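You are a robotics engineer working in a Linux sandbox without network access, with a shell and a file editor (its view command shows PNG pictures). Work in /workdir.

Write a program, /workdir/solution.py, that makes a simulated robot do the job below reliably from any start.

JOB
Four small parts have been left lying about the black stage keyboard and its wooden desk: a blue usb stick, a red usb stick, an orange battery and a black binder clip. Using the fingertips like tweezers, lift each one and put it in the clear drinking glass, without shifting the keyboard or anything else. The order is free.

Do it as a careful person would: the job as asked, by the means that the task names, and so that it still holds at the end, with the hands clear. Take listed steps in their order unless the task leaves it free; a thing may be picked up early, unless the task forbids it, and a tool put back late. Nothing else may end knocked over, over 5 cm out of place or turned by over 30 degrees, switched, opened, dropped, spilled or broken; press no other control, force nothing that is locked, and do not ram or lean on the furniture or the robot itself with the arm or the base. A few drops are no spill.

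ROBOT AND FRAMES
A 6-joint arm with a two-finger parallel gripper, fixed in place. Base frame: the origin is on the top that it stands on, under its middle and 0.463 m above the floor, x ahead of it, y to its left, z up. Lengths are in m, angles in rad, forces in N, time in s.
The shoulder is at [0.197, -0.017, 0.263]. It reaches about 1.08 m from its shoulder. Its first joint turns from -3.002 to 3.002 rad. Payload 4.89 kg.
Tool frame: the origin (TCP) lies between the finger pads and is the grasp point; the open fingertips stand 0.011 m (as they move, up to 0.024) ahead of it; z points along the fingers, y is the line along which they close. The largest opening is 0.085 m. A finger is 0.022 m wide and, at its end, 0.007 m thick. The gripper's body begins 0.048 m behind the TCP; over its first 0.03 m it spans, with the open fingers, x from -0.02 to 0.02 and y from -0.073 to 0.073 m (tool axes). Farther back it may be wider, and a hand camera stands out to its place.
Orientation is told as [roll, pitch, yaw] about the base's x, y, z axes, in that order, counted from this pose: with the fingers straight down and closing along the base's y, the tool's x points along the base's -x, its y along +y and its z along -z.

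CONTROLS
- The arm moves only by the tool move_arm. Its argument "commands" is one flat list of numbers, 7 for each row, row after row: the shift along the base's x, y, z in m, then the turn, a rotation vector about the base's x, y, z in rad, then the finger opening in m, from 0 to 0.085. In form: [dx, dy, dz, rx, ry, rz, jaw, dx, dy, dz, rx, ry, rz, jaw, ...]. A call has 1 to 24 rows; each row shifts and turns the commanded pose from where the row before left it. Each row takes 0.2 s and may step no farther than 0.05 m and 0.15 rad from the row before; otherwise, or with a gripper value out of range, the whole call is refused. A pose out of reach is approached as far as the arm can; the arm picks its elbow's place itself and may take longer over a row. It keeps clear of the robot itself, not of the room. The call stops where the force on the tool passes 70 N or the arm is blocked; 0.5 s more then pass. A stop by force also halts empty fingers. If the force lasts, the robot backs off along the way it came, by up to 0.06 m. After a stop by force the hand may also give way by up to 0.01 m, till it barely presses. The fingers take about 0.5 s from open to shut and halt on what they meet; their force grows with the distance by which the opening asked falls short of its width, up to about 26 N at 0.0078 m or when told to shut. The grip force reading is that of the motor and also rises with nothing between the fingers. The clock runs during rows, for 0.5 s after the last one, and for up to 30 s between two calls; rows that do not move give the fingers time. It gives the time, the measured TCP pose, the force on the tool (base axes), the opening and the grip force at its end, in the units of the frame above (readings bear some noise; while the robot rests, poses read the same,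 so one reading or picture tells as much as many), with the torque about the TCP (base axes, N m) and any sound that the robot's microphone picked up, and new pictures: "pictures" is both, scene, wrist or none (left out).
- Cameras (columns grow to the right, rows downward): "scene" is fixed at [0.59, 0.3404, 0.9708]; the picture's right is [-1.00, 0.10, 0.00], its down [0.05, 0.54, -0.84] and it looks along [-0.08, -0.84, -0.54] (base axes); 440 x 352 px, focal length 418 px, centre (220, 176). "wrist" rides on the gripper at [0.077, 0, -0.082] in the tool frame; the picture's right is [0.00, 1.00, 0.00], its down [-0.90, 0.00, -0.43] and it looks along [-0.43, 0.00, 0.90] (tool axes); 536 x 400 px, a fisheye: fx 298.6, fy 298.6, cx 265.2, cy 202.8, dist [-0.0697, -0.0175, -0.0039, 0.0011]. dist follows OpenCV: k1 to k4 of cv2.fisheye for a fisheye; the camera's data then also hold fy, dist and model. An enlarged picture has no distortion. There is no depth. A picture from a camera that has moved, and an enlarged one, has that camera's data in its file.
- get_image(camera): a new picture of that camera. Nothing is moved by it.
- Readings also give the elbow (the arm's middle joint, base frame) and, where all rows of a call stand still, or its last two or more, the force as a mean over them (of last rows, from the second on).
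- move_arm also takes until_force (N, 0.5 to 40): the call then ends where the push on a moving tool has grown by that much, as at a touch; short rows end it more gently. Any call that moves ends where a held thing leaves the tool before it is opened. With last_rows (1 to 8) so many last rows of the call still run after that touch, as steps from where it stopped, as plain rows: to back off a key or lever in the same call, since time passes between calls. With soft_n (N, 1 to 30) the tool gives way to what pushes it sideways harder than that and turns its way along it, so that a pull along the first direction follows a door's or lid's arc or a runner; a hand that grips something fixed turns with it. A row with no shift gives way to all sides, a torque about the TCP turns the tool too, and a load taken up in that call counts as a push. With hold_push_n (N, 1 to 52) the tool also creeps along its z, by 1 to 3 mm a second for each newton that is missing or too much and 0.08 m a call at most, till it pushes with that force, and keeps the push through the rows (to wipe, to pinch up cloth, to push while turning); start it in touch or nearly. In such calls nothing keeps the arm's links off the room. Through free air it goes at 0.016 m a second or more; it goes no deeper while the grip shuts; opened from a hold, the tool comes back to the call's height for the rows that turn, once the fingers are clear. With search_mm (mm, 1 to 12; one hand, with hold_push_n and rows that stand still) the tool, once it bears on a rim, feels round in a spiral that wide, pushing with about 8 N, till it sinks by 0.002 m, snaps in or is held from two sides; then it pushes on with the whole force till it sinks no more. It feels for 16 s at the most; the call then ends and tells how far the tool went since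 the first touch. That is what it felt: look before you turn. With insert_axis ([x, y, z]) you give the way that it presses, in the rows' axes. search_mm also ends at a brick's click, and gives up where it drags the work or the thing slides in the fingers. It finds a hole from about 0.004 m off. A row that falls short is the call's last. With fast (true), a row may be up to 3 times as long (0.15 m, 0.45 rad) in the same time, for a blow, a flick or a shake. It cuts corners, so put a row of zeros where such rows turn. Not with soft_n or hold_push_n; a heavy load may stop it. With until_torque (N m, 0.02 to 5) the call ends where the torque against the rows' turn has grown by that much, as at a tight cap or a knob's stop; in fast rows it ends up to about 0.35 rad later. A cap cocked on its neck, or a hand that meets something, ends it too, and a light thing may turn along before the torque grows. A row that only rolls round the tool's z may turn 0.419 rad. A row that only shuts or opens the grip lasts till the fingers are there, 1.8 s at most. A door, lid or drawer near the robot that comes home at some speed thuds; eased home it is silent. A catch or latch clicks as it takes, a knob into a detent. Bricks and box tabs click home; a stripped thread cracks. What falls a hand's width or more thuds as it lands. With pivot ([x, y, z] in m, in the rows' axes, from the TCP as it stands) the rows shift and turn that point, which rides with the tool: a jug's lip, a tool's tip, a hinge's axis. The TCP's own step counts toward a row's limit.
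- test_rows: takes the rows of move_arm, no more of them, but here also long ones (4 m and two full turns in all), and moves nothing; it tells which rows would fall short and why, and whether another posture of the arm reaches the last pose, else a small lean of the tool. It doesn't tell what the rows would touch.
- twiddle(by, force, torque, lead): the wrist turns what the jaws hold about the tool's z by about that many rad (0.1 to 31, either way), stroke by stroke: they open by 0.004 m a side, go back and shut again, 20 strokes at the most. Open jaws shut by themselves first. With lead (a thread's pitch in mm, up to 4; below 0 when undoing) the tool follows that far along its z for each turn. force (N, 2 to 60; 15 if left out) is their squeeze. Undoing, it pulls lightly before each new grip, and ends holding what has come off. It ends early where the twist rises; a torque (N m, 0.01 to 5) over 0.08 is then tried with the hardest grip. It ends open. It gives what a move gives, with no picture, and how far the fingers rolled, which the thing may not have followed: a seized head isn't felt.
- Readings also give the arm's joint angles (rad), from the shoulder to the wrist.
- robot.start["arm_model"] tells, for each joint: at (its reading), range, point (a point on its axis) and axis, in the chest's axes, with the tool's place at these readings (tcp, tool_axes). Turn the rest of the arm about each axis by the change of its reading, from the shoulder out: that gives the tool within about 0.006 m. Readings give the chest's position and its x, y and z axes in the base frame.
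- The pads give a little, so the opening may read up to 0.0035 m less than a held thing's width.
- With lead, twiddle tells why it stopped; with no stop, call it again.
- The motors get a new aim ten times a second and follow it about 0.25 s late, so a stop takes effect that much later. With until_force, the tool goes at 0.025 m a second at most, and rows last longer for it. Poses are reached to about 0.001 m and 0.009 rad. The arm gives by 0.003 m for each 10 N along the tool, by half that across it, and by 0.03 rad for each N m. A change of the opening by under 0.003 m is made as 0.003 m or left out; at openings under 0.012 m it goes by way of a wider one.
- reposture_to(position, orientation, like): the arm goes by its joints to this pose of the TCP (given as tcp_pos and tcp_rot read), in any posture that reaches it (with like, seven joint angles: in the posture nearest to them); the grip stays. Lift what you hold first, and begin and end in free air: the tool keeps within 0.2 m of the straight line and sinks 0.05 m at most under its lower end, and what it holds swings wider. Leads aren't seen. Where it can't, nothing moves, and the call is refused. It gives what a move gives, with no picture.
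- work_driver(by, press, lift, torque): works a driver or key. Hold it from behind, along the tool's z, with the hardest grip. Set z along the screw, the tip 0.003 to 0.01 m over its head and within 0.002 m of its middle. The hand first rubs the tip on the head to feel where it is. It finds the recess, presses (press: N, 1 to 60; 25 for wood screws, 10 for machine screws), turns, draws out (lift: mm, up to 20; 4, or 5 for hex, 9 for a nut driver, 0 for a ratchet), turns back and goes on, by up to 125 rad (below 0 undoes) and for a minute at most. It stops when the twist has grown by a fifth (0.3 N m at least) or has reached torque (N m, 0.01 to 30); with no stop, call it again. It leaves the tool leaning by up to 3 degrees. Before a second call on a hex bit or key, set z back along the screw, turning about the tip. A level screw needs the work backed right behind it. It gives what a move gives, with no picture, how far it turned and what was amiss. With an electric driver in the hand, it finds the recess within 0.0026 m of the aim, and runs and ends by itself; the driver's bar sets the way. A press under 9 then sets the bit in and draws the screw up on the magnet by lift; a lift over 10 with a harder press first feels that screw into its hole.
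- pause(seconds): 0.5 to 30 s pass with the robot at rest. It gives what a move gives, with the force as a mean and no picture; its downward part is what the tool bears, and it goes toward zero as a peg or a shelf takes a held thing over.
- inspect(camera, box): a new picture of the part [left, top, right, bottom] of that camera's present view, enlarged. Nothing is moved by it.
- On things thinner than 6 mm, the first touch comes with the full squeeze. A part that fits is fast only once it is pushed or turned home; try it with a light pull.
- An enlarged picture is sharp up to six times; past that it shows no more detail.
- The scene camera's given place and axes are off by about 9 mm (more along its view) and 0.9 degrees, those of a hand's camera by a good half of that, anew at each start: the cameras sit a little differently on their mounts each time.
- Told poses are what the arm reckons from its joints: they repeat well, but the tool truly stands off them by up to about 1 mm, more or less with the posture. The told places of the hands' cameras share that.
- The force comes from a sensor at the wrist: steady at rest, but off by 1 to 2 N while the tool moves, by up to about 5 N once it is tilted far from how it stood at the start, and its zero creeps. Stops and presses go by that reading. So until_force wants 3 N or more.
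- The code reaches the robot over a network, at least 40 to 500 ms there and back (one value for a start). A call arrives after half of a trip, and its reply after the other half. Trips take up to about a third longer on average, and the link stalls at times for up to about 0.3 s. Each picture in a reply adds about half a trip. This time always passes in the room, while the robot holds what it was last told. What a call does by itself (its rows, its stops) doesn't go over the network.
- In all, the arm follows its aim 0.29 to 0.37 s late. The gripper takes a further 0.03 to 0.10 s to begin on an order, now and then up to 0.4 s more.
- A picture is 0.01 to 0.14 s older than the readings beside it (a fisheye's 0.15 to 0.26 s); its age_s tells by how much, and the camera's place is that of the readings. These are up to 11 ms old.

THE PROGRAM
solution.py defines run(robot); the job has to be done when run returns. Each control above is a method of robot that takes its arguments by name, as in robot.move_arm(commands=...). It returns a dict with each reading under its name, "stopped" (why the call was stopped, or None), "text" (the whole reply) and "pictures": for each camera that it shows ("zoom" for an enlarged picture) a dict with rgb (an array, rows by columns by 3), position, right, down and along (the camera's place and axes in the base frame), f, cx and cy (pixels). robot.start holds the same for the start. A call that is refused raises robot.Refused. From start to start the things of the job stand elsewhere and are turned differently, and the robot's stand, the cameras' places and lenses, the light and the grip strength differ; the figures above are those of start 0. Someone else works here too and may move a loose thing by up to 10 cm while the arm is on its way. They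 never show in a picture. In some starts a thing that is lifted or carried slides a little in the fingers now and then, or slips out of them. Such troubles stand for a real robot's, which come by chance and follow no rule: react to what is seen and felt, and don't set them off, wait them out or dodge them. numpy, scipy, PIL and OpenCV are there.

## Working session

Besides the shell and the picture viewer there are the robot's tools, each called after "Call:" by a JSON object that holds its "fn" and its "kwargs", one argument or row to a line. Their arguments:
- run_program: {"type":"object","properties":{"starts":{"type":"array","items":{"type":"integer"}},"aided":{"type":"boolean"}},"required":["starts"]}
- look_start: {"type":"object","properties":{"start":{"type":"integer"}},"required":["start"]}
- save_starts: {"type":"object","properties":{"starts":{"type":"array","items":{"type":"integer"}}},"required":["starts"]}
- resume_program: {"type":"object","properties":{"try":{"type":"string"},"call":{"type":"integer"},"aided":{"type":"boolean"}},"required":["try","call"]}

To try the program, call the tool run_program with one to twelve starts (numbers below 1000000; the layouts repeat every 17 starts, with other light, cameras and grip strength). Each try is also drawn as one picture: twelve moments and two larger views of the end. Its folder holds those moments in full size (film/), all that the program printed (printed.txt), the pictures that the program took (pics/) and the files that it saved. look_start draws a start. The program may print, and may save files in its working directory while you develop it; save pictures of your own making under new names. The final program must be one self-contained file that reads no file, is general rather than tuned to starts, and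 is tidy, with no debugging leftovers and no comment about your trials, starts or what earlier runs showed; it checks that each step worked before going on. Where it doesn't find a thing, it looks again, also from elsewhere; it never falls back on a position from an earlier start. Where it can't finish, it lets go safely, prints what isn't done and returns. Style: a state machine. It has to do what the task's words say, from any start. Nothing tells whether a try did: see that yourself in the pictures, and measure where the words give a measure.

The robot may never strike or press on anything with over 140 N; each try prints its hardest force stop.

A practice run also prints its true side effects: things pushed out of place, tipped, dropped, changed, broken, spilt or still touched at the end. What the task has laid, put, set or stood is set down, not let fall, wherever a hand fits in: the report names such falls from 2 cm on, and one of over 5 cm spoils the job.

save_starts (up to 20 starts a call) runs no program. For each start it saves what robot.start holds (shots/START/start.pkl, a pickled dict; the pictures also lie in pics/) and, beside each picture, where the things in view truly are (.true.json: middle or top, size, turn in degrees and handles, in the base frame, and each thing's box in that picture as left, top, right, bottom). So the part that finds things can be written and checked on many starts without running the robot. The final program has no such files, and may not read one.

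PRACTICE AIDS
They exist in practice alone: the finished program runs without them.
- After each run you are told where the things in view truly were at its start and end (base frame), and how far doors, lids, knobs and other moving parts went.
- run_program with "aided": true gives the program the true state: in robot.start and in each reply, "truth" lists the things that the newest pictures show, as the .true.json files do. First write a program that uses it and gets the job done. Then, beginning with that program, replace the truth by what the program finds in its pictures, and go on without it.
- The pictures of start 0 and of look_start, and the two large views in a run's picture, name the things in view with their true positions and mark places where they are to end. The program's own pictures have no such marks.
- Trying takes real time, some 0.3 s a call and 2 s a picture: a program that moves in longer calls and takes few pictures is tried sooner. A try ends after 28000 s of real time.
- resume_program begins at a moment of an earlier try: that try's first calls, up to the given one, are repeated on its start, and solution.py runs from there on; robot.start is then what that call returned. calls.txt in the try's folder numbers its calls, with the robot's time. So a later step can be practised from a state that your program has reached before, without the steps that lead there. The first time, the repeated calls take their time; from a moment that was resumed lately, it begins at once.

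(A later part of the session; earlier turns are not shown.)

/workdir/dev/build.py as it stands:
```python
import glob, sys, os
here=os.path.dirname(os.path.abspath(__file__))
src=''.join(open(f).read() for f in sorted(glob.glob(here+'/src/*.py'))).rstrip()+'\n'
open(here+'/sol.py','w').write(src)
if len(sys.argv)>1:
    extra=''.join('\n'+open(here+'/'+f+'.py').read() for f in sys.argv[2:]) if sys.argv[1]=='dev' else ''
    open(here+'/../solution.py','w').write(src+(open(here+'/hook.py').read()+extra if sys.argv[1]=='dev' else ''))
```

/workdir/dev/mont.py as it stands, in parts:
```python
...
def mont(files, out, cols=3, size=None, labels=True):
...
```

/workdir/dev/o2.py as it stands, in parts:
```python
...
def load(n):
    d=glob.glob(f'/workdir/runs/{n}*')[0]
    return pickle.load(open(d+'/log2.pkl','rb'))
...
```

```bash
cd /workdir/dev; cat src/e_job.py
```

```text
# ---------------------------------------------------------------- the robot

class Arm:
    """The robot, moved by poses, and its hand camera."""

    def __init__(self, robot):
        self.robot = robot
        self.reading = robot.start
        self.jaw = JAW_OPEN
        self.mount = np.zeros(6)
        self.held = None        # the corners of the held part in the tool frame

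    @property
    def width(self):
        return max(self.reading["grip_width"], 0.0)

    @property
    def pose(self):
        axes = Rotation.from_euler("xyz", self.reading["tcp_rot"]).as_matrix() @ TOOL_DOWN
        pose = pose_of(self.reading["tcp_pos"], axes)
        wound = self.reading["joint angles"][0] - self.reading["joint angles"][-1]
        pose[5] = wound + wrap(pose[5] - wound)
        return pose

    @property
    def spheres(self):
        """Spheres in the tool frame that cover the hand and what it holds."""
        if self.held is None:
            return hand_spheres(max(self.width, self.jaw))
        return np.r_[hand_spheres(self.width), np.c_[self.held, np.zeros(len(self.held))]]

    def off_by(self, pose):
        return np.linalg.norm((self.pose - pose)[:3])

    def follow(self, goals, step=0.04, **options):
        """Moves through the poses in straight lines and comes to rest; tells whether nothing stopped it."""
        poses = [self.pose]
        for goal in goals:
            change = goal - poses[-1]
            angle = np.linalg.norm(change[3:5]) + abs(change[5])
            count = int(max(np.linalg.norm(change[:3]) / step, angle / min(0.14, 5 * step))) + 1
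            poses += list(np.linspace(poses[-1], goal, count + 1)[1:])
        poses = np.array(poses + poses[-1:] * 2)
        axes = tool_axes(poses)
        turns = Rotation.from_matrix(axes[1:] @ np.swapaxes(axes[:-1], 1, 2)).as_rotvec()
        rows = np.c_[np.diff(poses[:, :3], axis=0), turns, np.full(len(turns), self.jaw)]
        for batch in np.array_split(rows, -(-len(rows) // 24)):
            self.reading = self.robot.move_arm(commands=batch.ravel().tolist(), **options)
            if self.reading["stopped"] or "out of reach" in self.reading["text"]:
                return False
        return True

    def feel(self, goal, step=0.005):
        """A slow straight move that ends at a touch felt twice in one place; tells whether there was none."""
        stops = []
        while not self.follow([goal], step, until_force=3.0):
            if len(stops) == 2 or any(self.off_by(stop) < 0.003 for stop in stops):
                return False
            stops.append(self.pose)
        return True

    def grip(self, jaw):
        self.jaw = jaw
        self.reading = self.robot.move_arm(commands=([0.0] * 6 + [float(jaw)]) * 4)

    def picture(self):
        view = View(self.robot.get_image(camera="wrist")["pictures"]["wrist"], self.pose, self.width, self.mount)
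        if self.held is not None:
            view.hide(self.held, 0.004)
        return view

    def enlarged(self, view, target, half):
        """An enlarged picture of what lies within half of the target in the present view."""
        radius = half * view.focal[0] / np.linalg.norm(target - view.origin)
        middle = np.clip(view.project(target), 20, view.size - 20)
        box = np.r_[np.maximum(middle - radius, 0), np.minimum(middle + radius, view.size - 1)]
        reply = self.robot.inspect(camera="wrist", box=[int(edge) for edge in box])
        return View(reply["pictures"]["zoom"], view.pose, view.jaw, self.mount)


def ring_pose(azimuth, radius, height, lean=0.0, spin=0.0):
    """A pose on a circle about the base, with the fingers leaning outward."""
    return np.r_[radius * level(azimuth) + height * UP, lean * level(azimuth - np.pi / 2)[:2], azimuth - spin]


# ---------------------------------------------------------------- the job

class Job:
    """The state machine. Each state is a method that does one step, checks it and returns the next state.

    survey -> gauge -> choose -> (search) -> aim -> pinch -> carry -> insert -> confirm -> choose ... -> finish
    A step that fails raises Setback, which leads to recover.
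    """
    TRIES = 10
    LIKELY, CERTAIN = 1.2, 1.7      # scores, in multiples of a part's least score
    # Pinch place along the part, play between fingers and part, and the side to look from, try after try.
    VARIANTS = [(0.0, 0.014, 0), (0.0, 0.014, 0), (0.0, 0.014, 1), (-0.006, 0.008, 2), (0.006, 0.008, 0)]

    def __init__(self, robot):
        self.robot, self.arm = robot, Arm(robot)
        self.room = None
        self.ready = False
        self.todo = list(PARTS)
        self.setbacks = dict.fromkeys(PARTS + [None], 0)
        self.searches = dict.fromkeys(PARTS, 0)
        self.leads = {part: [] for part in PARTS}
        self.duds = {part: [] for part in PARTS}
        self.last_seen = {}
        self.let_go_inside = set()
        self.part = self.sighting = self.grasp = self.inside = None
        self.doubted = None     # a place of the glass that has to be seen again from above
        self.way_out = []

    def run(self):
        state = self.survey
        while state is not None:
            try:
                state = state()
            except (Setback, self.robot.Refused) as reason:
                print(f"{state.__name__}: {reason}")
                self.setbacks[self.part] += 1
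                state = self.recover if max(self.setbacks.values()) < self.TRIES + 4 else self.give_up
        left = ", ".join(part.name for part in self.todo)
        print(f"Not done, not in the glass: {left}." if left else "All four parts are in the glass.")

    # -- steps that several states share

    def over_glass(self, points):
        return np.linalg.norm((points - self.room.glass)[..., :2], axis=-1) < GLASS_RADIUS - 0.005

    def check_hold(self):
        if self.arm.held is not None and self.arm.width < 0.004:
            self.arm.held = None
            self.last_seen[self.part], self.searches[self.part] = self.arm.pose[:3], 0
            if self.over_glass(self.arm.pose[:3]):
                self.let_go_inside.add(self.part)
            raise Setback(f"the {self.part.name} slipped out of the fingers")

    def move(self, goals, step):
        arrived = self.arm.follow(goals, step)
        if arrived and self.arm.off_by(goals[-1]) > 0.002:
            arrived = self.arm.follow(goals[-1:], 0.005) and self.arm.off_by(goals[-1]) < 0.004
        self.check_hold()
        if not arrived:
            raise Setback("the hand didn't get where it should")

    def travel(self, goal):
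        carrying = self.arm.held is not None
        self.move(plan_route(self.room, self.arm.pose, goal, self.arm.spheres, carrying), 0.025 if carrying else 0.04)

    def withdraw(self):
        """Takes the hand back up the way it came down."""
        goals, self.way_out = self.way_out, []
        if goals:
            self.move(goals, 0.015)

    def look(self, target, distance, direction=UP, yaw=None):
        self.travel(plan_view(self.room, self.arm.pose, target, distance, direction, self.arm.spheres, yaw))
        return self.arm.picture()

    def desk_quarters(self):
        points = self.room.open_desk()
        corners = cv2.boxPoints(cv2.minAreaRect(points[:, :2].astype(np.float32)))
        corners = corners[np.argsort(heading(corners))]
        return np.c_[(corners + corners.mean(0)) / 2, np.full(4, self.room.desk)]

    def update_glass(self, views, around, half):
        """Looks for the glass in the views; tells whether it was there."""
        room = self.room
        grid = patch(np.r_[around[:2], room.desk + GLASS_HEIGHT], half + 0.045, 0.0015)
        on_desk = (room.lookup(room.inland, grid) > 0.005) & (room.lookup(room.raised, grid) < 0.5)
        rim = find_rim(views, grid, on_desk)
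        if rim is not None:
            room.glass = rim
        return rim is not None

    def search_glass(self):
        targets = list(self.desk_quarters()) if self.room.glass is None else [self.room.glass, *self.desk_quarters()]
        for direction in (UP, UP - 0.6 * level(heading(self.room.middle))):
            for target in targets:
                if self.update_glass([self.look(target, 0.3, direction)], target, 0.16):
                    return
        raise Setback("the glass isn't to be seen")

    def spot_outside_glass(self, part, views, around, half):
        """Rough sightings of the part on the desk or the keyboard, best first."""
        room = self.room
        if part.colour:
            grid = room.surface(patch(around, half, 0.002)) + 0.003 * UP
            allowed = room.lookup(room.work, grid)
        else:
            grid = patch(np.r_[around[:2], room.desk + part.body[2] / 2], min(half, 0.3), 0.001)
            allowed = room.lookup(room.work, grid) & (room.lookup(room.heights, grid) < room.desk + 0.03)
        leads = []
        for lead in spot(part, views, grid, 3, allowed & ~self.over_glass(grid)):
            failures = sum(np.linalg.norm(lead.centre - dud) < 0.025 for dud in self.duds[part])
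            if lead.score > part.least_score * min(1 + 0.35 * failures, self.CERTAIN):
                leads.append(lead)
        return leads[:2]

    def evidence_in_glass(self):
        """Looks into the glass and tells how clearly the part shows there, in multiples of its least score."""
        part, room = self.part, self.room
        floor = room.glass - (GLASS_HEIGHT - GLASS_FLOOR) * UP
        view = self.look(floor, 0.22)
        if not self.update_glass([view], room.glass, 0.12):
            self.search_glass()
        if np.linalg.norm((room.glass - floor)[:2]) > 0.02:
            floor = room.glass - (GLASS_HEIGHT - GLASS_FLOOR) * UP
            view = self.look(floor, 0.22)
        grid = patch(floor + (0.015 if part.colour else part.body[2] / 2) * UP, 0.06, 0.0008)
        best = spot(part, [self.arm.enlarged(view, floor, 0.06)], grid, 1, self.over_glass(grid))[0]
        return best.score / part.least_score

    def bare_spot(self):
        """A level hand pose over a free place on the desk, at travelling height."""
        room, spheres = self.room, self.arm.spheres
        points = room.open_desk()[::7]
        free = np.minimum(room.lookup(room.inland, points), room.distance(points + 0.06 * UP))
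        free = np.minimum(free, room.glass_distance(points) - 0.04)
        for part in self.todo:
            if part in self.last_seen and part is not self.part:
                free = np.minimum(free, np.linalg.norm((points - self.last_seen[part])[:, :2], axis=1) - 0.03)
        lows = np.c_[points + spheres[:, 2:].sum(1).max() * UP, np.zeros((len(points), 2)), heading(points)]
        highs = shifted(lows, (room.travel_height + 0.003 - room.desk) * UP)
        upper = spheres[spheres[:, 2] < -0.02]
        cost = strain(room, np.array([lows, highs]), upper).max(0) - 20 * np.minimum(free, 0.055)
        best = (cost + effort(self.arm.pose, highs)).argmin()
        return highs[best], lows[best]

    def touch_down(self):
        """Lowers the hand over a free place on the desk until it, or what it holds, touches."""
        high, low = self.bare_spot()
        self.travel(high)
        self.update_glass([self.arm.picture()], high, 0.12)
        if self.room.glass_distance(low[:3]) < 0.06:
            raise Setback("the glass has been moved into the way")
        self.way_out = [high]
        early = not self.arm.feel(shifted(low, 0.007 * UP))
        return not early and not self.arm.feel(shifted(low, -0.007 * UP), 0.001)

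    # -- the states

    def survey(self):
        """Looks at the place from many sides, calibrates the camera, maps the room and spots the things."""
        arm, scene = self.arm, self.robot.start["pictures"]["scene"]
        origin, ray = np.array(scene["position"]), np.array(scene["along"])
        azimuth = heading(origin + ray * (0.3 - origin[2]) / ray[2])
        self.move([ring_pose(heading(arm.pose), 0.52, SURVEY_HEIGHT)], 0.04)
        views, close_ups = [], []
        for offset in (-0.55, -0.3, -0.05, 0.2):
            azimuths = np.linspace(heading(arm.pose), azimuth + offset, 4)[1:]
            self.move([ring_pose(each, 0.54, SURVEY_HEIGHT, 0.1) for each in azimuths], 0.04)
            views.append(arm.picture())
        self.map_room(views, close_ups)
        self.room.travel_height = SURVEY_HEIGHT - 0.025
        first, last = np.percentile(heading(self.room.grid[self.room.work]), (0.5, 99.5))
        for count, each in enumerate(np.arange(last - 0.08, first + 0.05, -0.14)):
            self.travel(ring_pose(each, 0.62 + 0.06 * (count % 2), SURVEY_HEIGHT + 0.07, 0.44, 2.9))
            views.append(arm.picture())
        for target, spin in zip(self.desk_quarters(), (2.2, 1.1, 0.0, -0.9)):
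            distance = SURVEY_HEIGHT + 0.09 - target[2]
            views.append(self.look(target, distance, yaw=heading(target) - spin))
            close_ups.append(arm.enlarged(views[-1], target, 0.15))
        self.map_room(views, close_ups)
        room = self.room
        if not self.update_glass(views, room.middle, 0.33):
            self.search_glass()
        room.flatten(room.glass, GLASS_RADIUS + 0.015, GLASS_HEIGHT + 0.02)
        for part in PARTS:
            if part.colour:
                self.leads[part] = self.spot_outside_glass(part, views, room.middle, 0.4)
            else:
                self.leads[part] = self.spot_outside_glass(part, close_ups, room.open_desk().mean(0), 0.3)
            for lead in self.leads[part][:1]:
                self.last_seen[part] = lead.centre
                if lead.centre[2] < room.desk + 0.03:
                    room.flatten(lead.centre, 0.04, 0.025)
        room.build()
        return self.gauge

    def map_room(self, views, close_ups):
        self.arm.mount = calibrate(views)
        for view in views + close_ups:
            view.correct(self.arm.mount)
        self.room = Room(point_cloud(views))

    def gauge(self):
        """Touches the bare desk once, which ties the camera's heights to those of the fingertips."""
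        arm, room = self.arm, self.room
        arm.grip(0.018)
        if not self.touch_down():
            raise Setback("the desk wasn't felt where it was seen")
        near = room.cloud[(np.abs(room.cloud - arm.pose[:3] * [1, 1, 0] - room.desk * UP) < [0.06, 0.06, 0.004]).all(1)]
        felt = arm.pose[2] - tip_reach(arm.width)
        error = np.median(near[:, 2]) - felt
        arm.mount = arm.mount + error * np.r_[TOOL_Z_IN_CAMERA, 0.0, 0.0, 0.0]
        room.desk = felt
        room.glass[2] = felt + GLASS_HEIGHT
        self.withdraw()
        self.ready = True
        return self.choose

    def choose(self):
        """Takes the next part; one that keeps failing waits until the others have had their turn."""
        waiting = [part for part in self.todo if self.setbacks[part] < self.TRIES]
        if not waiting:
            self.part = None
            return self.finish
        self.part = min(waiting, key=lambda part: self.setbacks[part] // 4)
        return self.aim if self.leads[self.part] else self.search

    def search(self):
        """Looks for the part near where it was, in the glass, and then everywhere, from above and aslant."""
        part, room = self.part, self.room
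        stage, self.searches[part] = self.searches[part], self.searches[part] + 1
        self.arm.jaw = JAW_OPEN
        toward_base = -level(heading(room.middle))
        nearby = stage == 0 and part in self.last_seen
        inside = 0.0 if nearby and part not in self.let_go_inside else self.evidence_in_glass()
        if inside > self.CERTAIN:
            return self.tick_off
        if nearby:
            around, half = room.surface(self.last_seen[part]), 0.2
            plans = [(around, UP), (around, UP + 0.5 * toward_base)]
        else:
            around, half = room.middle if part.colour else room.open_desk().mean(0), 0.4
            raised = room.surface(room.grid[room.work & (room.raised > 0.5)])
            targets = list(self.desk_quarters())
            if part.colour:
                targets += [each.mean(0) for each in np.array_split(raised[np.argsort(heading(raised))], 2)]
            slant = turn((0.0, 0.9, -0.9)[stage % 3] * UP) @ toward_base * (0.0 if stage < 2 else 1.0)
            plans = [(target, UP + slant) for target in targets]
        views, close_ups = [], []
        for target, direction in plans:
            views.append(self.look(target, 0.3, direction))
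            close_ups.append(self.arm.enlarged(views[-1], target, 0.17))
        self.update_glass(views, room.glass, 0.12)
        self.leads[part] = self.spot_outside_glass(part, close_ups, around, half)
        if self.leads[part]:
            return self.aim
        if nearby:
            return self.search
        if inside > self.LIKELY or stage > 1 and part in self.let_go_inside:
            return self.tick_off
        raise Setback(f"the {part.name} isn't to be seen")

    def aim(self):
        """Measures the part from two close views and brings the open fingers above it."""
        arm, part = self.arm, self.part
        sighting = self.leads[part].pop(0)
        self.duds[part].append(sighting.centre)
        variant = self.VARIANTS[self.setbacks[part] % len(self.VARIANTS)]
        grasp = plan_grasp(self.room, arm.pose, part, sighting, variant)
        for _ in range(3):
            arm.jaw, close_ups = grasp.opening + 0.016, []
            for pose in (grasp.aside, grasp.hover):
                self.travel(pose)
                view = arm.picture()
                self.update_glass([view], self.room.glass, 0.12)
                close_ups.append(arm.enlarged(view, sighting.centre, 0.06))
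            sighting = measure(part, close_ups, sighting, self.room.desk)
            if sighting is None:
                raise Setback(f"the {part.name} isn't where it was thought to be")
            if self.over_glass(sighting.centre):
                return self.tick_off
            self.last_seen[part], self.searches[part], self.duds[part] = sighting.centre, 0, []
            grasp = plan_grasp(self.room, arm.pose, part, sighting, variant, like=grasp.pinch)
            if np.linalg.norm((grasp.hover - arm.pose) / [1, 1, 1, 20, 20, 20]) < 0.025:
                self.sighting, self.grasp, self.leads[part] = sighting, grasp, []
                arm.jaw = grasp.opening
                self.travel(grasp.hover)
                return self.pinch
        raise Setback(f"the {part.name} can't be measured")

    def pinch(self):
        """Goes down around the part, makes sure that it is still there, closes the fingers and lifts it."""
        arm, part, grasp, sighting = self.arm, self.part, self.grasp, self.sighting
        back = grasp.hover - grasp.pinch
        back /= back[2]
        self.way_out = [grasp.hover]
        if not arm.feel(grasp.pinch + 0.028 * back):
            raise Setback("something is in the way of the hand")
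        close_up = arm.enlarged(arm.picture(), sighting.centre, 0.06)
        again = spot(part, [close_up], patch(sighting.centre, 0.06, 0.0008))[0]
        if again.score < part.least_score or np.linalg.norm(again.centre - sighting.centre) > 0.006:
            raise Setback(f"the {part.name} has been moved")
        self.leads[part] = [sighting]
        if not arm.feel(grasp.pinch + 0.004 * back, 0.004):
            raise Setback("something is in the way of the fingers")
        if not arm.feel(grasp.pinch, 0.001):
            arm.follow([shifted(arm.pose, 0.0015 * UP)])
        arm.grip(0.0)
        if abs(arm.width - grasp.width) > 0.0035:
            arm.grip(grasp.opening)
            raise Setback(f"the fingers didn't close on the {part.name} as they should")
        self.leads[part] = []
        self.arm.held = (sighting.place(part.corners()) - arm.pose[:3]) @ tool_axes(arm.pose)
        self.arm.held[:, 1] -= self.arm.held[:, 1].mean()
        self.way_out = [shifted(arm.pose, 0.012 * UP), grasp.hover]
        self.withdraw()
        return self.carry

    def carry(self):
        """Brings the part above the glass, and makes sure of the glass's place from there."""
        arm, room = self.arm, self.room
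        for _ in range(4):
            expected = room.glass
            above, inside = plan_insertion(room, arm.pose, arm.width, self.arm.held)
            self.travel(above)
            if not self.update_glass([arm.picture()], expected, 0.12):
                self.search_glass()
            elif np.linalg.norm(room.glass - expected) < 0.006:
                self.way_out = [shifted(above, room.glass - expected)]
                self.inside = shifted(inside, room.glass - expected)
                self.move(self.way_out, 0.01)
                return self.insert
        raise Setback("the glass's place is unsure")

    def insert(self):
        """Lowers the part into the glass, checks that it is well inside, and lets go."""
        arm, room = self.arm, self.room
        if not arm.feel(self.inside, 0.003):
            self.move([shifted(arm.pose, 0.003 * UP)], 0.003)
        self.check_hold()
        if placed(arm.pose, self.arm.held)[:, 2].mean() > room.glass[2] - 0.012:
            raise Setback(f"the {self.part.name} met something before it was inside the glass")
        seen_again = self.doubted is not None and np.linalg.norm(room.glass - self.doubted) < 0.006
        if not seen_again and not rim_surrounds_hand(arm.picture(), room.glass):
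            self.doubted = room.glass
            raise Setback("the glass isn't seen around the fingers")
        self.check_hold()
        self.doubted = None
        arm.grip(arm.width + RELEASE_PLAY)
        self.arm.held = None
        self.let_go_inside.add(self.part)
        self.last_seen[self.part], self.searches[self.part] = room.glass, 0
        self.withdraw()
        return self.confirm

    def confirm(self):
        """Looks into the glass for the part; if it doesn't show there, it is looked for outside."""
        return self.tick_off if self.evidence_in_glass() > self.LIKELY else self.search

    def tick_off(self):
        self.todo.remove(self.part)
        return self.choose

    def recover(self):
        """Gets the hand back into free air and decides how to go on."""
        self.withdraw()
        if self.arm.held is not None:
            return self.carry if self.setbacks[self.part] % 2 else self.set_down
        if not self.ready:
            return self.survey if self.room is None or self.room.glass is None else self.gauge
        return self.choose

    def set_down(self):
        """Lays the held part on a free place on the desk, to be taken afresh."""
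        self.touch_down()
        self.check_hold()
        self.arm.grip(self.arm.width + 0.008)
        self.arm.held = None
        self.last_seen[self.part], self.searches[self.part] = self.arm.pose[:3], 0
        self.withdraw()
        return self.choose

    def finish(self):
        """Takes the hand well clear of everything."""
        self.travel(ring_pose(heading(self.room.glass), 0.52, 0.62))
        return None

    def give_up(self):
        """Lets go of anything held, on what lies below, and raises the hand."""
        start = self.arm.pose
        if self.arm.held is not None:
            self.arm.feel(np.r_[start[:2], self.room.desk, start[3:]])
            self.arm.grip(self.arm.width + RELEASE_PLAY)
        self.arm.follow([start] + self.way_out, 0.015)
        return None


def run(robot):
    Job(robot).run()
```

```bash
cd /workdir/dev; cat hook.py summ.py o2.py ed.py
```

```text
# ---- dev hook
import pickle as _pk, time as _tm, traceback as _tb, functools as _ft
_LOG=[]; _F=open('trace.txt','w'); _J=[None]; _T0=_tm.time()
np.set_printoptions(suppress=True,precision=4,linewidth=220)
def _say(*a):
    j=_J[0]; print(f"[{j.arm.reading['time']:.1f} c{_N[0]} r{_tm.time()-_T0:.0f}]",*a,file=_F,flush=True)
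_N=[0]; _CMD=[]; _S=['']
class _Rob:
    def __init__(s,r): s.r=r; s.start=r.start; s.Refused=r.Refused; s.cmd=np.array(r.start['tcp_pos'])
    def __getattr__(s,n):
        def f(**k):
            rep=getattr(s.r,n)(**k); _N[0]+=1
            for x in rep['text'].split('\n'):
                if any(w in x for w in ('heard','out of reach','stopped','left the')): _say('   !!',x[:150])
            if n=='move_arm':
                rows=np.reshape(k['commands'],(-1,7)); 
                if rep['stopped']: s.cmd=np.array(rep['tcp_pos'])
                else:
                    s.cmd=s.cmd+rows[:,:3].sum(0); _CMD.append(np.r_[np.array(rep['tcp_pos'])-s.cmd,np.abs(rows[-1,:6]).sum()==0])
            if rep.get('truth'): _J[0].truth=rep['truth']
            return rep
        return f
_vi=View.__init__
def _init(s,pic,pose,jaw,mount):
    _vi(s,pic,pose,jaw,mount); s.n=len(_LOG); _LOG.append(dict(tag=_S[0],pic=pic,pose=pose,w=jaw,mount=mount.copy(),call=_N[0],truth=getattr(_J[0],'truth',None)))
View.__init__=_init
def _state(name):
    f=getattr(Job,name)
    @_ft.wraps(f)
    def g(s):
        if name in ('pinch','search','insert') and getattr(s,'truth',None): _say('   truth',[(t['name'][:9],t['centre'],t.get('yaw'),t.get('tilt')) for t in s.truth if any(w in t['name'] for w in (s.part.name.split()[-1].lower(),'glass'))])
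        _S[0]=name+' '+(s.part.name if s.part else ''); _say('==',_S[0],s.arm.pose,'w',s.arm.width)
        try: return f(s)
        except Exception as e: _say('   EXC',repr(e)); raise
    setattr(Job,name,g)
for _n in 'survey gauge choose search aim pinch carry insert confirm tick_off recover set_down finish give_up'.split(): _state(_n)
def _fmt(r):
    if isinstance(r,Sighting): return f"({r.centre} {np.degrees(Rotation.from_matrix(r.axes).as_euler('xyz')).round(1)} {r.score:.2f})"
    if isinstance(r,(list,tuple)): return ' '.join(_fmt(x) for x in r)
    if isinstance(r,Grasp): return f"pinch {r.pinch} aside {r.aside[:3]-r.hover[:3]}"
    return str(r)
def _trace(name):
    f=globals()[name]
    def g(*a,**k):
        t=_tm.time(); r=f(*a,**k); vs=[v.n for x in a if isinstance(x,list) for v in x if isinstance(v,View)]
        if name!='plan_route' or _tm.time()-t>0.15: _say('  ',name,vs[-3:] or '',_fmt(r[:2] if name=='plan_route' else r),f'{_tm.time()-t:.1f}s')
        return r
    globals()[name]=g
for _n in 'rim_surrounds_hand calibrate spot measure find_rim plan_grasp plan_insertion plan_view plan_route'.split(): _trace(_n)
_feel=Arm.feel
def _feel2(s,goal,step=0.005):
    r=_feel(s,goal,step); _say('   feel',r,'err mm',(1000*(s.pose-goal)).round(1),'z',round(s.pose[2],4),'F',s.reading['ft_force']); return r
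Arm.feel=_feel2
_grip=Arm.grip
def _grip2(s,jaw):
    _grip(s,jaw); _say('   grip',round(jaw,4),'->',s.width,'F',s.reading['finger_force'],s.reading['ft_force'])
Arm.grip=_grip2
def run(robot):
    j=_J[0]=Job(_Rob(robot))
    try: j.run()
    except Exception: _tb.print_exc(); _tb.print_exc(file=_F)
    _say('end',j.arm.mount*1000,j.room.desk if j.room else None)
    _pk.dump(dict(log=_LOG,cmd=_CMD,cloud=j.room.cloud.astype(np.float32) if j.room else None,desk=j.room.desk if j.room else None),open('log2.pkl','wb'))
import sys,glob,re,os,numpy as np
for d in sorted(sum((glob.glob(f'/workdir/runs/{a}*') for a in sys.argv[1:]),[])):
    if not os.path.exists(d+'/trace.txt'): continue
    tr=open(d+'/trace.txt').read().split('\n'); st=''; out=[]; m=f=None; n=0
    for l in tr:
        if '==' in l: st=l.split('== ')[1].split(' [')[0]
        if 'measure' in l and 'None' not in l: m=re.findall(r'[-\d.]+',l.split('(')[1])
        if 'feel' in l: f=l
        if 'grip 0.0 ' in l:
            z=float(re.search(r' z ([\d.]+)',f)[1]); e=f.split('[')[2].split()
            out.append(f"{st[6:9]} {m[2][2:]}/{m[3]}/{m[4]} s{m[6]} z{z:.4f} Fz{l.split(',')[-1][:-1].strip()}" if st[6:9] in('red','blu') else f"{st[6:9]} s{m[6]}")
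        if 'heard' in l: out.append('<'+st[:11]+':'+l.split('heard:')[1].strip()[:20]+'>')
        if 'feel False' in l and not st.startswith('gauge'): out.append('<touch '+st[:11]+'>')
        if 'spot' in l and st.startswith('confirm'): out.append('c'+l.split(')')[0].split()[-1])
        if 'spot' in l and st.startswith('survey'): out.append('S'+'/'.join(x.split()[-1] for x in l.split(')')[:-1]))
    print(os.path.basename(d),' '.join(out))
import subprocess, sys, os, glob, pickle, time
subprocess.run([sys.executable,'/workdir/dev/build.py'])
import numpy as np, cv2, sol
from sol import *
from mont import mont
np.set_printoptions(suppress=True,linewidth=200,precision=4)
def load(n):
    d=glob.glob(f'/workdir/runs/{n}*')[0]
    return pickle.load(open(d+'/log2.pkl','rb'))
def mk(e,m=None): return View(e['pic'],e['pose'],e['w'],e['mount'] if m is None else m)
def draw(v,pts,col=(0,255,0),img=None):
    img=v.rgb.copy() if img is None else img
    for p in v.project(np.array(pts)): cv2.circle(img,tuple(int(x) for x in np.clip(p,-9999,9999)),1,col,-1)
    return img
def dim(v,img=None):
    img=v.rgb.copy() if img is None else img
    c,_=cv2.findContours(v.clear,cv2.RETR_LIST,cv2.CHAIN_APPROX_NONE); cv2.drawContours(img,c,-1,(255,0,255),1); return img
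def sub(f,a,b,c=1):
    import glob
    p=glob.glob('/workdir/dev/src/'+f+'*')[0]; s=open(p).read(); assert s.count(a)>=1,(f,a); open(p,'w').write(s.replace(a,b,c))
```

```bash
cd /workdir/runs/013_start7; ls; ls film; grep -n -v "plan_route" trace.txt | sed -n 1,90p | cut -c1-260
```

```text
calls.txt
film
film.png
log2.pkl
pics
printed.txt
solution.py
trace.txt
00_0s.png
01_31s.png
02_48s.png
03_89s.png
04_123s.png
05_159s.png
06_191s.png
07_247s.png
08_313s.png
09_390s.png
10_463s.png
11_555s.png
1:[0.0 c0 r0] == survey  [ 0.1591 -0.354   0.5814  0.002  -0.      0.    ] w 0.0853
2:[16.2 c9 r19]    calibrate [1, 2, 3] [ 0.0009 -0.0002 -0.0002 -0.0087 -0.0059 -0.0021] 0.5s
3:[42.6 c22 r48]    plan_view  [ 0.2367 -0.5929  0.6457 -0.     -0.25   -3.2808] 0.0s
4:[46.8 c25 r54]    plan_view  [ 0.4558 -0.5777  0.6443 -0.5     0.     -1.8764] 0.0s
5:[52.8 c28 r59]    plan_view  [ 0.5297 -0.4816  0.645  -0.3536 -0.3536 -0.6108] 0.0s
6:[58.5 c31 r66]    plan_view  [ 0.56   -0.3598  0.652  -0.25    0.      0.4416] 0.0s
7:[64.0 c34 r75]    calibrate [12, 14, 16] [-0.0007 -0.0071  0.0048 -0.0046 -0.0022 -0.0024] 4.0s
8:[64.0 c34 r94]    find_rim [12, 14, 16] [ 0.4521 -0.4668  0.3861] 2.0s
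9:[64.0 c34 r98]    spot [13, 15, 17] ([ 0.3384 -0.5897  0.3096] [  0.   0. 148.] 0.65) ([ 0.3234 -0.6117  0.3096] [ 0.   0.  52.5] 0.33) ([ 0.2944 -0.6317  0.3096] [   0.     0.  -140.4] 0.28) 4.3s
10:[64.0 c34 r99]    spot [12, 14, 16] ([ 0.4417 -0.7278  0.3161] [  0.   0. 144.] 0.14) ([ 0.2697 -0.5938  0.3041] [ 0.  0. 12.] 0.08) ([ 0.3577 -0.6658  0.3041] [  0.   0. 144.] 0.03) 0.6s
11:[64.0 c34 r99]    spot [12, 14, 16] ([ 0.6737 -0.3438  0.4241] [ 0.  0. 36.] 0.15) ([ 0.7417 -0.1998  0.3921] [ 0.  0. 84.] 0.02) ([ 0.8797 -0.3038  0.4001] [  0.   0. 156.] 0.02) 0.6s
12:[64.0 c34 r100]    spot [12, 14, 16] ([ 0.7897 -0.2638  0.4041] [ 0.  0. 36.] 0.19) ([ 0.5477 -0.6478  0.3041] [  0.   0. 108.] 0.02) ([ 0.2737 -0.6018  0.3041] [0. 0. 0.] 0.02) 0.6s
13:[64.0 c34 r100] == gauge  [ 0.5602 -0.359   0.6518 -0.2452  0.0009  0.4427] w 0.0853
14:[89.3 c35 r116]    grip 0.018 -> 0.0185 F 0.2 [-0.2, 0.3, 0.4]
15:[93.3 c37 r120]    find_rim [18] [ 0.4549 -0.467   0.3861] 0.2s
16:[100.0 c38 r124]    feel True err mm [ 0.9 -0.   0.3  3.  -4.   0.6] z 0.3325 F [-0.2, 0.1, 0.9]
17:[100.0 c39 r127]    !! stopped in row 10: the force on the tool changed by as much as was asked; the commanded pose now lies on the row's line, as far along as the tool got
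18:[103.0 c40 r129]    !! stopped in row 4: the force on the tool changed by as much as was asked; the commanded pose now lies on the row's line, as far along as the tool got
19:[104.7 c40 r129]    feel False err mm [ 0.1 -0.1  7.6  0.4  2.8  0.6] z 0.3258 F [0.2, 0.1, 1.5]
20:[107.7 c41 r132] == choose  [ 0.4574 -0.6019  0.4277  0.0022 -0.0046 -0.92  ] w 0.0185
21:[107.7 c41 r132] == aim binder clip [ 0.4574 -0.6019  0.4277  0.0022 -0.0046 -0.92  ] w 0.0185
22:[107.7 c41 r132]    plan_grasp  pinch [ 0.3341 -0.587   0.3256  0.     -0.     -0.5583] aside [ 0.0594 -0.0371  0.    ] 0.0s
23:[109.9 c43 r136]    find_rim [19] [ 0.4533 -0.4687  0.3865] 0.2s
24:[114.0 c46 r141]    find_rim [21] None 0.2s
25:[114.0 c47 r143]    spot [20, 22] ([ 0.34   -0.5889  0.31  ] [  0.    0.  145.1] 0.66) 0.7s
26:[114.0 c47 r143]    measure [20, 22] ([ 0.34   -0.5893  0.31  ] [  0.    0.  145.1] 0.77) 1.0s
27:[114.0 c47 r143]    plan_grasp  pinch [ 0.3359 -0.5864  0.3256  0.     -0.     -0.6083] aside [ 0.0574 -0.04    0.    ] 0.0s
28:[118.7 c48 r145]    truth [('drinking ', [0.454, -0.468, 0.345], -98.0, 0), ('binder cl', [0.329, -0.582, 0.31], 55.0, 0)]
29:[118.7 c48 r145] == pinch binder clip [ 0.3353 -0.5862  0.4277 -0.0016  0.0011 -0.606 ] w 0.0455
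30:[123.3 c49 r148]    feel True err mm [-0.2 -0.3  0.8 -1.6  1.1  2.3] z 0.3544 F [-0.5, 0.2, 0.4]
31:[123.3 c51 r152]    spot [24] ([ 0.34   -0.5885  0.31  ] [  0.    0.  145.1] 0.69) 0.6s
32:[128.3 c52 r154]    feel True err mm [-0.4 -0.2  0.4  0.  -0.  -5.7] z 0.33 F [-0.6, -0.9, 1.1]
33:[130.9 c53 r157]    feel True err mm [-0.1 -0.3 -0.6  4.  -6.5  2.3] z 0.325 F [-0.6, -0.1, 1.3]
34:[133.1 c54 r160]    grip 0.0 -> 0.032 F 27.9 [-0.4, 0.6, 1.5]
35:[136.3 c55 r165] == carry binder clip [ 0.3358 -0.5866  0.4281  0.0076  0.0057 -0.606 ] w 0.032
36:[136.3 c55 r165]    plan_insertion  [ 0.4573 -0.4707  0.4301  0.      0.     -0.606 ] [ 0.4573 -0.4707  0.3709  0.      0.     -0.606 ] 0.2s
38:[136.3 c57 r172]    INJECT drop at [0.4579, -0.4705, 0.4299]
39:[142.7 c57 r172]    EXC Setback('the binder clip slipped out of the fingers')
40:[142.7 c57 r172] == recover binder clip [ 0.4579 -0.4705  0.4299 -0.0059 -0.0032 -0.606 ] w 0.0
41:[142.7 c57 r172] == choose binder clip [ 0.4579 -0.4705  0.4299 -0.0059 -0.0032 -0.606 ] w 0.0
42:[142.7 c57 r172]    truth [('drinking ', [0.397, -0.548, 0.345], -100.0, 0), ('binder cl', [0.384, -0.552, 0.326], -23.0, 90)]
43:[142.7 c57 r172] == search binder clip [ 0.4579 -0.4705  0.4299 -0.0059 -0.0032 -0.606 ] w 0.0
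44:[142.7 c57 r172]    plan_view  [ 0.5104 -0.416   0.4351 -0.1768  0.1768  0.7166] 0.0s
45:[146.7 c59 r177]    find_rim [25] None 0.2s
46:[146.7 c59 r177]    plan_view  [ 0.4872 -0.4391  0.6045  0.      0.      0.7166] 0.0s
47:[150.6 c61 r181]    find_rim [26] [ 0.3981 -0.546   0.3865] 0.2s
48:[150.6 c61 r181]    plan_view  [ 0.4484 -0.487   0.4351 -0.1768  0.1768  0.9217] 0.0s
49:[154.4 c64 r187]    spot [28] ([ 0.3853 -0.5628  0.321 ] [ 0.   0.  -0.9] 0.28) 0.6s
50:[154.4 c64 r187]    plan_view  [ 0.4798 -0.4312  0.5191  0.      0.      1.0635] 0.0s
51:[158.7 c67 r192]    plan_view  [ 0.3936 -0.3545  0.4798 -0.3536 -0.3536  1.4073] 0.0s
52:[163.6 c70 r197]    find_rim [29, 31] [ 0.3949 -0.5465  0.3865] 0.3s
53:[163.6 c70 r200]    spot [30, 32] ([ 0.5049 -0.3785  0.31  ] [  0.    0.  -49.6] 0.24) ([ 0.2779 -0.5865  0.31  ] [ 0.   0.  47.7] 0.24) ([ 0.4159 -0.4515  0.31  ] [  0.    0.  -49.6] 0.22) 3.3s
54:[163.6 c70 r200]    truth [('drinking ', [0.397, -0.548, 0.345], -100.0, 0), ('binder cl', [0.384, -0.552, 0.326], -23.0, 90)]
55:[163.6 c70 r200] == search binder clip [ 0.3946 -0.3553  0.4802 -0.3529 -0.3459  1.4074] w 0.0848
56:[163.6 c70 r200]    plan_view  [ 0.3933 -0.4688  0.435  -0.25    0.      1.6049] 0.0s
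57:[171.4 c72 r206]    find_rim [33] [ 0.3965 -0.5473  0.3865] 0.2s
58:[171.4 c73 r209]    spot [34] ([ 0.3789 -0.5641  0.321 ] [   0.     0.  -176.7] 0.25) 0.6s
59:[171.4 c73 r209]    plan_view  [ 0.3666 -0.5444  0.5195  0.      0.      1.5337] 0.0s
60:[176.0 c76 r214]    plan_view  [ 0.4873 -0.6102  0.5022 -0.25    0.      1.2254] 0.0s
61:[180.4 c79 r218]    plan_view  [ 0.5358 -0.457   0.4744 -0.3536 -0.3536  1.8028] 0.0s
62:[185.5 c82 r223]    plan_view  [ 0.4985 -0.412   0.5195  0.      0.      1.8205] 0.0s
63:[189.6 c85 r228]    find_rim [37, 39, 41] [ 0.395  -0.5477  0.3865] 0.5s
64:[189.6 c85 r233]    spot [38, 40, 42] ([ 0.537  -0.3567  0.31  ] [  0.    0.  -49.6] 0.30) ([ 0.42   -0.4537  0.31  ] [  0.    0.  -49.6] 0.27) ([ 0.457  -0.7427  0.31  ] [  0.    0.  133.7] 0.27) 4.4s
65:[189.6 c85 r233]    EXC Setback("the binder clip isn't to be seen")
66:[189.6 c85 r233] == recover binder clip [ 0.4985 -0.4127  0.519  -0.0012 -0.0034  1.817 ] w 0.0848
67:[189.6 c85 r233] == choose binder clip [ 0.4985 -0.4127  0.519  -0.0012 -0.0034  1.817 ] w 0.0848
68:[189.6 c85 r233]    truth [('drinking ', [0.397, -0.548, 0.345], -100.0, 0), ('binder cl', [0.384, -0.552, 0.326], -23.0, 90)]
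69:[189.6 c85 r233] == search binder clip [ 0.4985 -0.4127  0.519  -0.0012 -0.0034  1.817 ] w 0.0848
70:[189.6 c85 r233]    plan_view  [ 0.3935 -0.47    0.435  -0.25    0.      1.604 ] 0.0s
71:[198.7 c87 r239]    find_rim [43] [ 0.3962 -0.5473  0.3865] 0.2s
72:[198.7 c88 r242]    spot [44] ([ 0.379  -0.5645  0.321 ] [   0.     0.  -176.7] 0.25) 0.7s
73:[198.7 c88 r242]    plan_view  [ 0.3655 -0.4737  0.4916 -0.75    0.     -1.5601] 0.0s
74:[209.4 c92 r251]    plan_view  [ 0.4451 -0.5829  0.4855 -0.75    0.     -2.2121] 0.0s
75:[213.7 c95 r256]    plan_view  [ 0.4742 -0.4895  0.4516 -0.5303 -0.5303 -2.666 ] 0.0s
76:[218.6 c98 r262]    plan_view  [ 0.4795 -0.3314  0.4837 -0.75    0.     -2.3045] 0.0s
77:[223.7 c101 r268]    find_rim [47, 49, 51] [ 0.3967 -0.5475  0.3865] 0.5s
78:[223.7 c101 r271]    spot [48, 50, 52] ([ 0.297  -0.5667  0.31  ] [   0.     0.  -149.9] 0.28) ([ 0.428  -0.7057  0.31  ] [  0.    0.  -49.6] 0.28) ([ 0.521  -0.7307  0.31  ] [   0.     0.  -149.9] 0.28) 3.6s
79:[223.7 c101 r271] == tick_off binder clip [ 0.4795 -0.3311  0.4842 -0.7515  0.0004 -2.3009] w 0.0848
80:[223.7 c101 r271] == choose binder clip [ 0.4795 -0.3311  0.4842 -0.7515  0.0004 -2.3009] w 0.0848
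81:[223.7 c101 r271] == aim battery [ 0.4795 -0.3311  0.4842 -0.7515  0.0004 -2.3009] w 0.0848
82:[223.7 c101 r271]    plan_grasp  pinch [ 0.4349 -0.7228  0.3363 -0.0821 -0.113  -3.7699] aside [-0.0561  0.0407  0.    ] 0.0s
83:[234.5 c103 r279]    find_rim [53] None 0.2s
84:[238.4 c106 r284]    find_rim [55] None 0.2s
85:[238.4 c107 r286]    spot [54] ([ 0.4401 -0.7254  0.3161] [  0.   0. 132.] 0.32) 0.1s
86:[238.4 c107 r286]    spot [56] ([ 0.4409 -0.7254  0.3161] [  0.   0. 132.] 0.33) 0.1s
87:[238.4 c107 r286]    measure [54, 56] ([ 0.4409 -0.7255  0.3085] [  0.   -0.  135.1] 0.91) 0.3s
88:[238.4 c107 r286]    plan_grasp  pinch [ 0.4349 -0.7196  0.3279 -0.0986 -0.0988 -3.9259] aside [-0.0491  0.049   0.    ] 0.0s
89:[242.7 c108 r288]    truth [('drinking ', [0.397, -0.548, 0.345], -100.0, 0), ('rechargea', [0.438, -0.721, 0.309], 135.0, 0)]
90:[242.7 c108 r288] == pinch battery [ 0.4245 -0.7098  0.431  -0.0974 -0.0978 -3.9252] w 0.0281
91:[247.5 c109 r291]    feel True err mm [ 0.8  0.5 -0.2  1.2  1.1  0.7] z 0.3557 F [0.0, 0.1, 0.8]
```

```bash
cd /workdir/runs/013_start7; sed -n 52,60p calls.txt | cut -c1-300; cat printed.txt; cd /workdir/dev; cat mont.py; python - <<'E'
from o2 import *
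L=load('013_start7')['log']
for i,e in enumerate(L[17:29],17):
    t=[(x['name'][:6],x['centre']) for x in (e['truth'] or []) if 'glass' in x['name'] or 'clip' in x['name']]
    print(i,e['tag'],e['call'],t)
mont([L[i]['pic']['rgb'] for i in (18,19,21,23,25,26)],'/workdir/pics/a.png',3)
E
```

```text
52 128.3 s move_arm
53 130.9 s move_arm
54 133.1 s move_arm
55 136.3 s move_arm
56 140.5 s move_arm
57 142.7 s move_arm
58 146.7 s move_arm
59 147.2 s get_image
60 150.6 s move_arm
carry: the binder clip slipped out of the fingers
search: the binder clip isn't to be seen
carry: the battery slipped out of the fingers
carry: the blue USB stick slipped out of the fingers
pinch: the blue USB stick has been moved
pinch: the blue USB stick has been moved
pinch: the blue USB stick has been moved
carry: the red USB stick slipped out of the fingers
pinch: the blue USB stick has been moved
All four parts are in the glass.
import sys
from PIL import Image, ImageDraw
import os
def mont(files, out, cols=3, size=None, labels=True):
    ims=[Image.open(f).convert('RGB') if isinstance(f,str) else Image.fromarray(f) for f in files]
    if size: ims=[im.resize((size,int(im.size[1]*size/im.size[0])),Image.LANCZOS) for im in ims]
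    w=max(i.size[0] for i in ims); h=max(i.size[1] for i in ims)
    rows=(len(ims)+cols-1)//cols
    M=Image.new('RGB',(w*cols,h*rows)); d=ImageDraw.Draw(M)
    for i,im in enumerate(ims):
        M.paste(im,((i%cols)*w,(i//cols)*h))
        if labels is True and isinstance(files[i],str): d.text(((i%cols)*w+3,(i//cols)*h+3),os.path.basename(files[i]),fill=(0,255,0))
        elif isinstance(labels,list): d.text(((i%cols)*w+3,(i//cols)*h+3),str(labels[i]),fill=(0,255,0))
    M.save(out)
if __name__=='__main__':
    mont(sys.argv[3:],sys.argv[1],int(sys.argv[2]))
17 survey  34 [('drinki', [0.454, -0.468, 0.345]), ('binder', [0.329, -0.582, 0.31])]
18 gauge  37 [('drinki', [0.454, -0.468, 0.345]), ('binder', [0.329, -0.582, 0.31])]
19 aim binder clip 43 [('drinki', [0.454, -0.468, 0.345]), ('binder', [0.329, -0.582, 0.31])]
20 aim binder clip 44 [('drinki', [0.454, -0.468, 0.345]), ('binder', [0.329, -0.582, 0.31])]
21 aim binder clip 46 [('drinki', [0.454, -0.468, 0.345]), ('binder', [0.329, -0.582, 0.31])]
22 aim binder clip 47 [('drinki', [0.454, -0.468, 0.345]), ('binder', [0.329, -0.582, 0.31])]
23 pinch binder clip 50 [('drinki', [0.454, -0.468, 0.345]), ('binder', [0.329, -0.582, 0.31])]
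24 pinch binder clip 51 [('drinki', [0.454, -0.468, 0.345]), ('binder', [0.329, -0.582, 0.31])]
25 search binder clip 59 [('drinki', [0.397, -0.548, 0.345]), ('binder', [0.384, -0.552, 0.326])]
26 search binder clip 61 [('drinki', [0.397, -0.548, 0.345]), ('binder', [0.384, -0.552, 0.326])]
27 search binder clip 63 [('drinki', [0.397, -0.548, 0.345]), ('binder', [0.384, -0.552, 0.326])]
28 search binder clip 64 [('drinki', [0.397, -0.548, 0.345]), ('binder', [0.384, -0.552, 0.326])]
```

```bash
cd /workdir/dev; python mont.py ../pics/a.png 3 ../runs/013_start7/film/04_123s.png ../runs/013_start7/film/05_159s.png ../runs/013_start7/film/11_555s.png; grep -n "truth" ../runs/013_start7/trace.txt | cut -c1-150; grep -n '!!' ../runs/013_start7/trace.txt | cut -c1-150
```

```text
28:[118.7 c48 r145]    truth [('drinking ', [0.454, -0.468, 0.345], -98.0, 0), ('binder cl', [0.329, -0.582, 0.31], 55.0, 0)]
42:[142.7 c57 r172]    truth [('drinking ', [0.397, -0.548, 0.345], -100.0, 0), ('binder cl', [0.384, -0.552, 0.326], -23.0, 90)]
54:[163.6 c70 r200]    truth [('drinking ', [0.397, -0.548, 0.345], -100.0, 0), ('binder cl', [0.384, -0.552, 0.326], -23.0, 90)]
68:[189.6 c85 r233]    truth [('drinking ', [0.397, -0.548, 0.345], -100.0, 0), ('binder cl', [0.384, -0.552, 0.326], -23.0, 90)]
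89:[242.7 c108 r288]    truth [('drinking ', [0.397, -0.548, 0.345], -100.0, 0), ('rechargea', [0.438, -0.721, 0.309], 135.0, 0)]
102:[266.4 c117 r310]    truth [('drinking ', [0.397, -0.548, 0.345], -100.0, 0), ('rechargea', [0.392, -0.549, 0.317], -68.0, 150)]
119:[283.8 c127 r330]    truth [('usb stick', [0.673, -0.346, 0.419], 135.0, 97), ('drinking ', [0.397, -0.548, 0.345], -100.0, 0), ('usb stick', [0.7
134:[304.5 c136 r353]    truth [('usb stick', [0.472, -0.502, 0.311], -11.0, 90), ('drinking ', [0.397, -0.548, 0.345], -100.0, 0), ('usb stick', [0.7
149:[332.8 c150 r388]    truth [('usb stick', [0.472, -0.502, 0.311], -11.0, 90), ('drinking ', [0.397, -0.548, 0.345], -100.0, 0), ('usb stick', [0.7
156:[342.2 c154 r397]    truth [('usb stick', [0.472, -0.502, 0.311], -11.0, 90), ('drinking ', [0.397, -0.548, 0.345], -100.0, 0), ('usb stick', [0.7
170:[366.0 c167 r428]    truth [('usb stick', [0.472, -0.502, 0.311], -11.0, 90), ('drinking ', [0.397, -0.548, 0.345], -100.0, 0), ('usb stick', [0.7
177:[374.7 c171 r439]    truth [('usb stick', [0.472, -0.502, 0.311], -11.0, 90), ('drinking ', [0.397, -0.548, 0.345], -100.0, 0), ('usb stick', [0.7
191:[398.6 c184 r468]    truth [('usb stick', [0.472, -0.502, 0.311], -11.0, 90), ('drinking ', [0.397, -0.548, 0.345], -100.0, 0), ('usb stick', [0.7
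207:[421.6 c195 r494]    truth [('usb stick', [0.472, -0.502, 0.311], -11.0, 90), ('drinking ', [0.397, -0.548, 0.345], -100.0, 0), ('usb stick', [0.7
221:[444.0 c204 r521]    truth [('usb stick', [0.472, -0.502, 0.311], -11.0, 90), ('drinking ', [0.397, -0.548, 0.345], -100.0, 0), ('usb stick', [0.4
228:[446.2 c207 r527]    truth [('usb stick', [0.472, -0.502, 0.311], -11.0, 90), ('drinking ', [0.397, -0.548, 0.345], -100.0, 0), ('usb stick', [0.4
243:[478.3 c222 r562]    truth [('usb stick', [0.472, -0.502, 0.311], -11.0, 90), ('drinking ', [0.397, -0.548, 0.345], -100.0, 0), ('usb stick', [0.4
250:[487.5 c226 r572]    truth [('usb stick', [0.472, -0.502, 0.311], -11.0, 90), ('drinking ', [0.397, -0.548, 0.345], -100.0, 0), ('usb stick', [0.4
266:[512.1 c239 r601]    truth [('usb stick', [0.472, -0.502, 0.311], -11.0, 90), ('drinking ', [0.397, -0.548, 0.345], -100.0, 0), ('usb stick', [0.4
277:[534.7 c249 r625]    truth [('usb stick', [0.4, -0.548, 0.417], 129.0, 90), ('drinking ', [0.397, -0.548, 0.345], -100.0, 0), ('usb stick', [0.415
17:[100.0 c39 r127]    !! stopped in row 10: the force on the tool changed by as much as was asked; the commanded pose now lies on the row's line, as 
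18:[103.0 c40 r129]    !! stopped in row 4: the force on the tool changed by as much as was asked; the commanded pose now lies on the row's line, as f
129:[298.1 c135 r350]    !! heard: thud
```

View /workdir/pics/a.png

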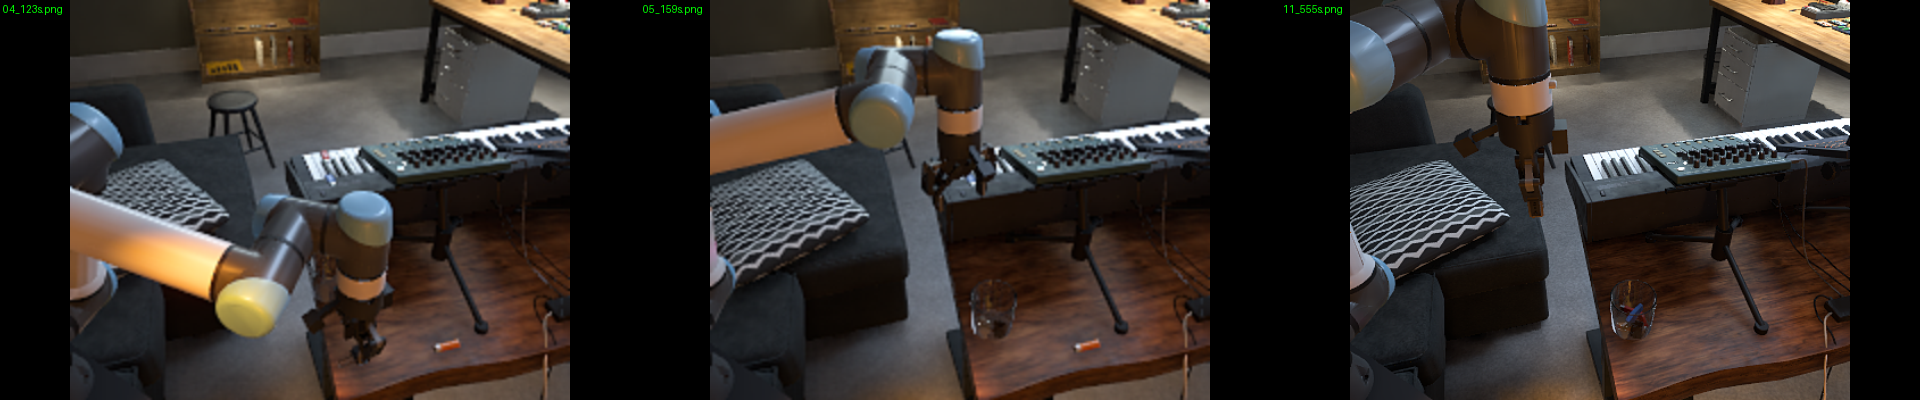

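```bash
cd /workdir/dev; python build.py dev
```

```text
(no output)
```

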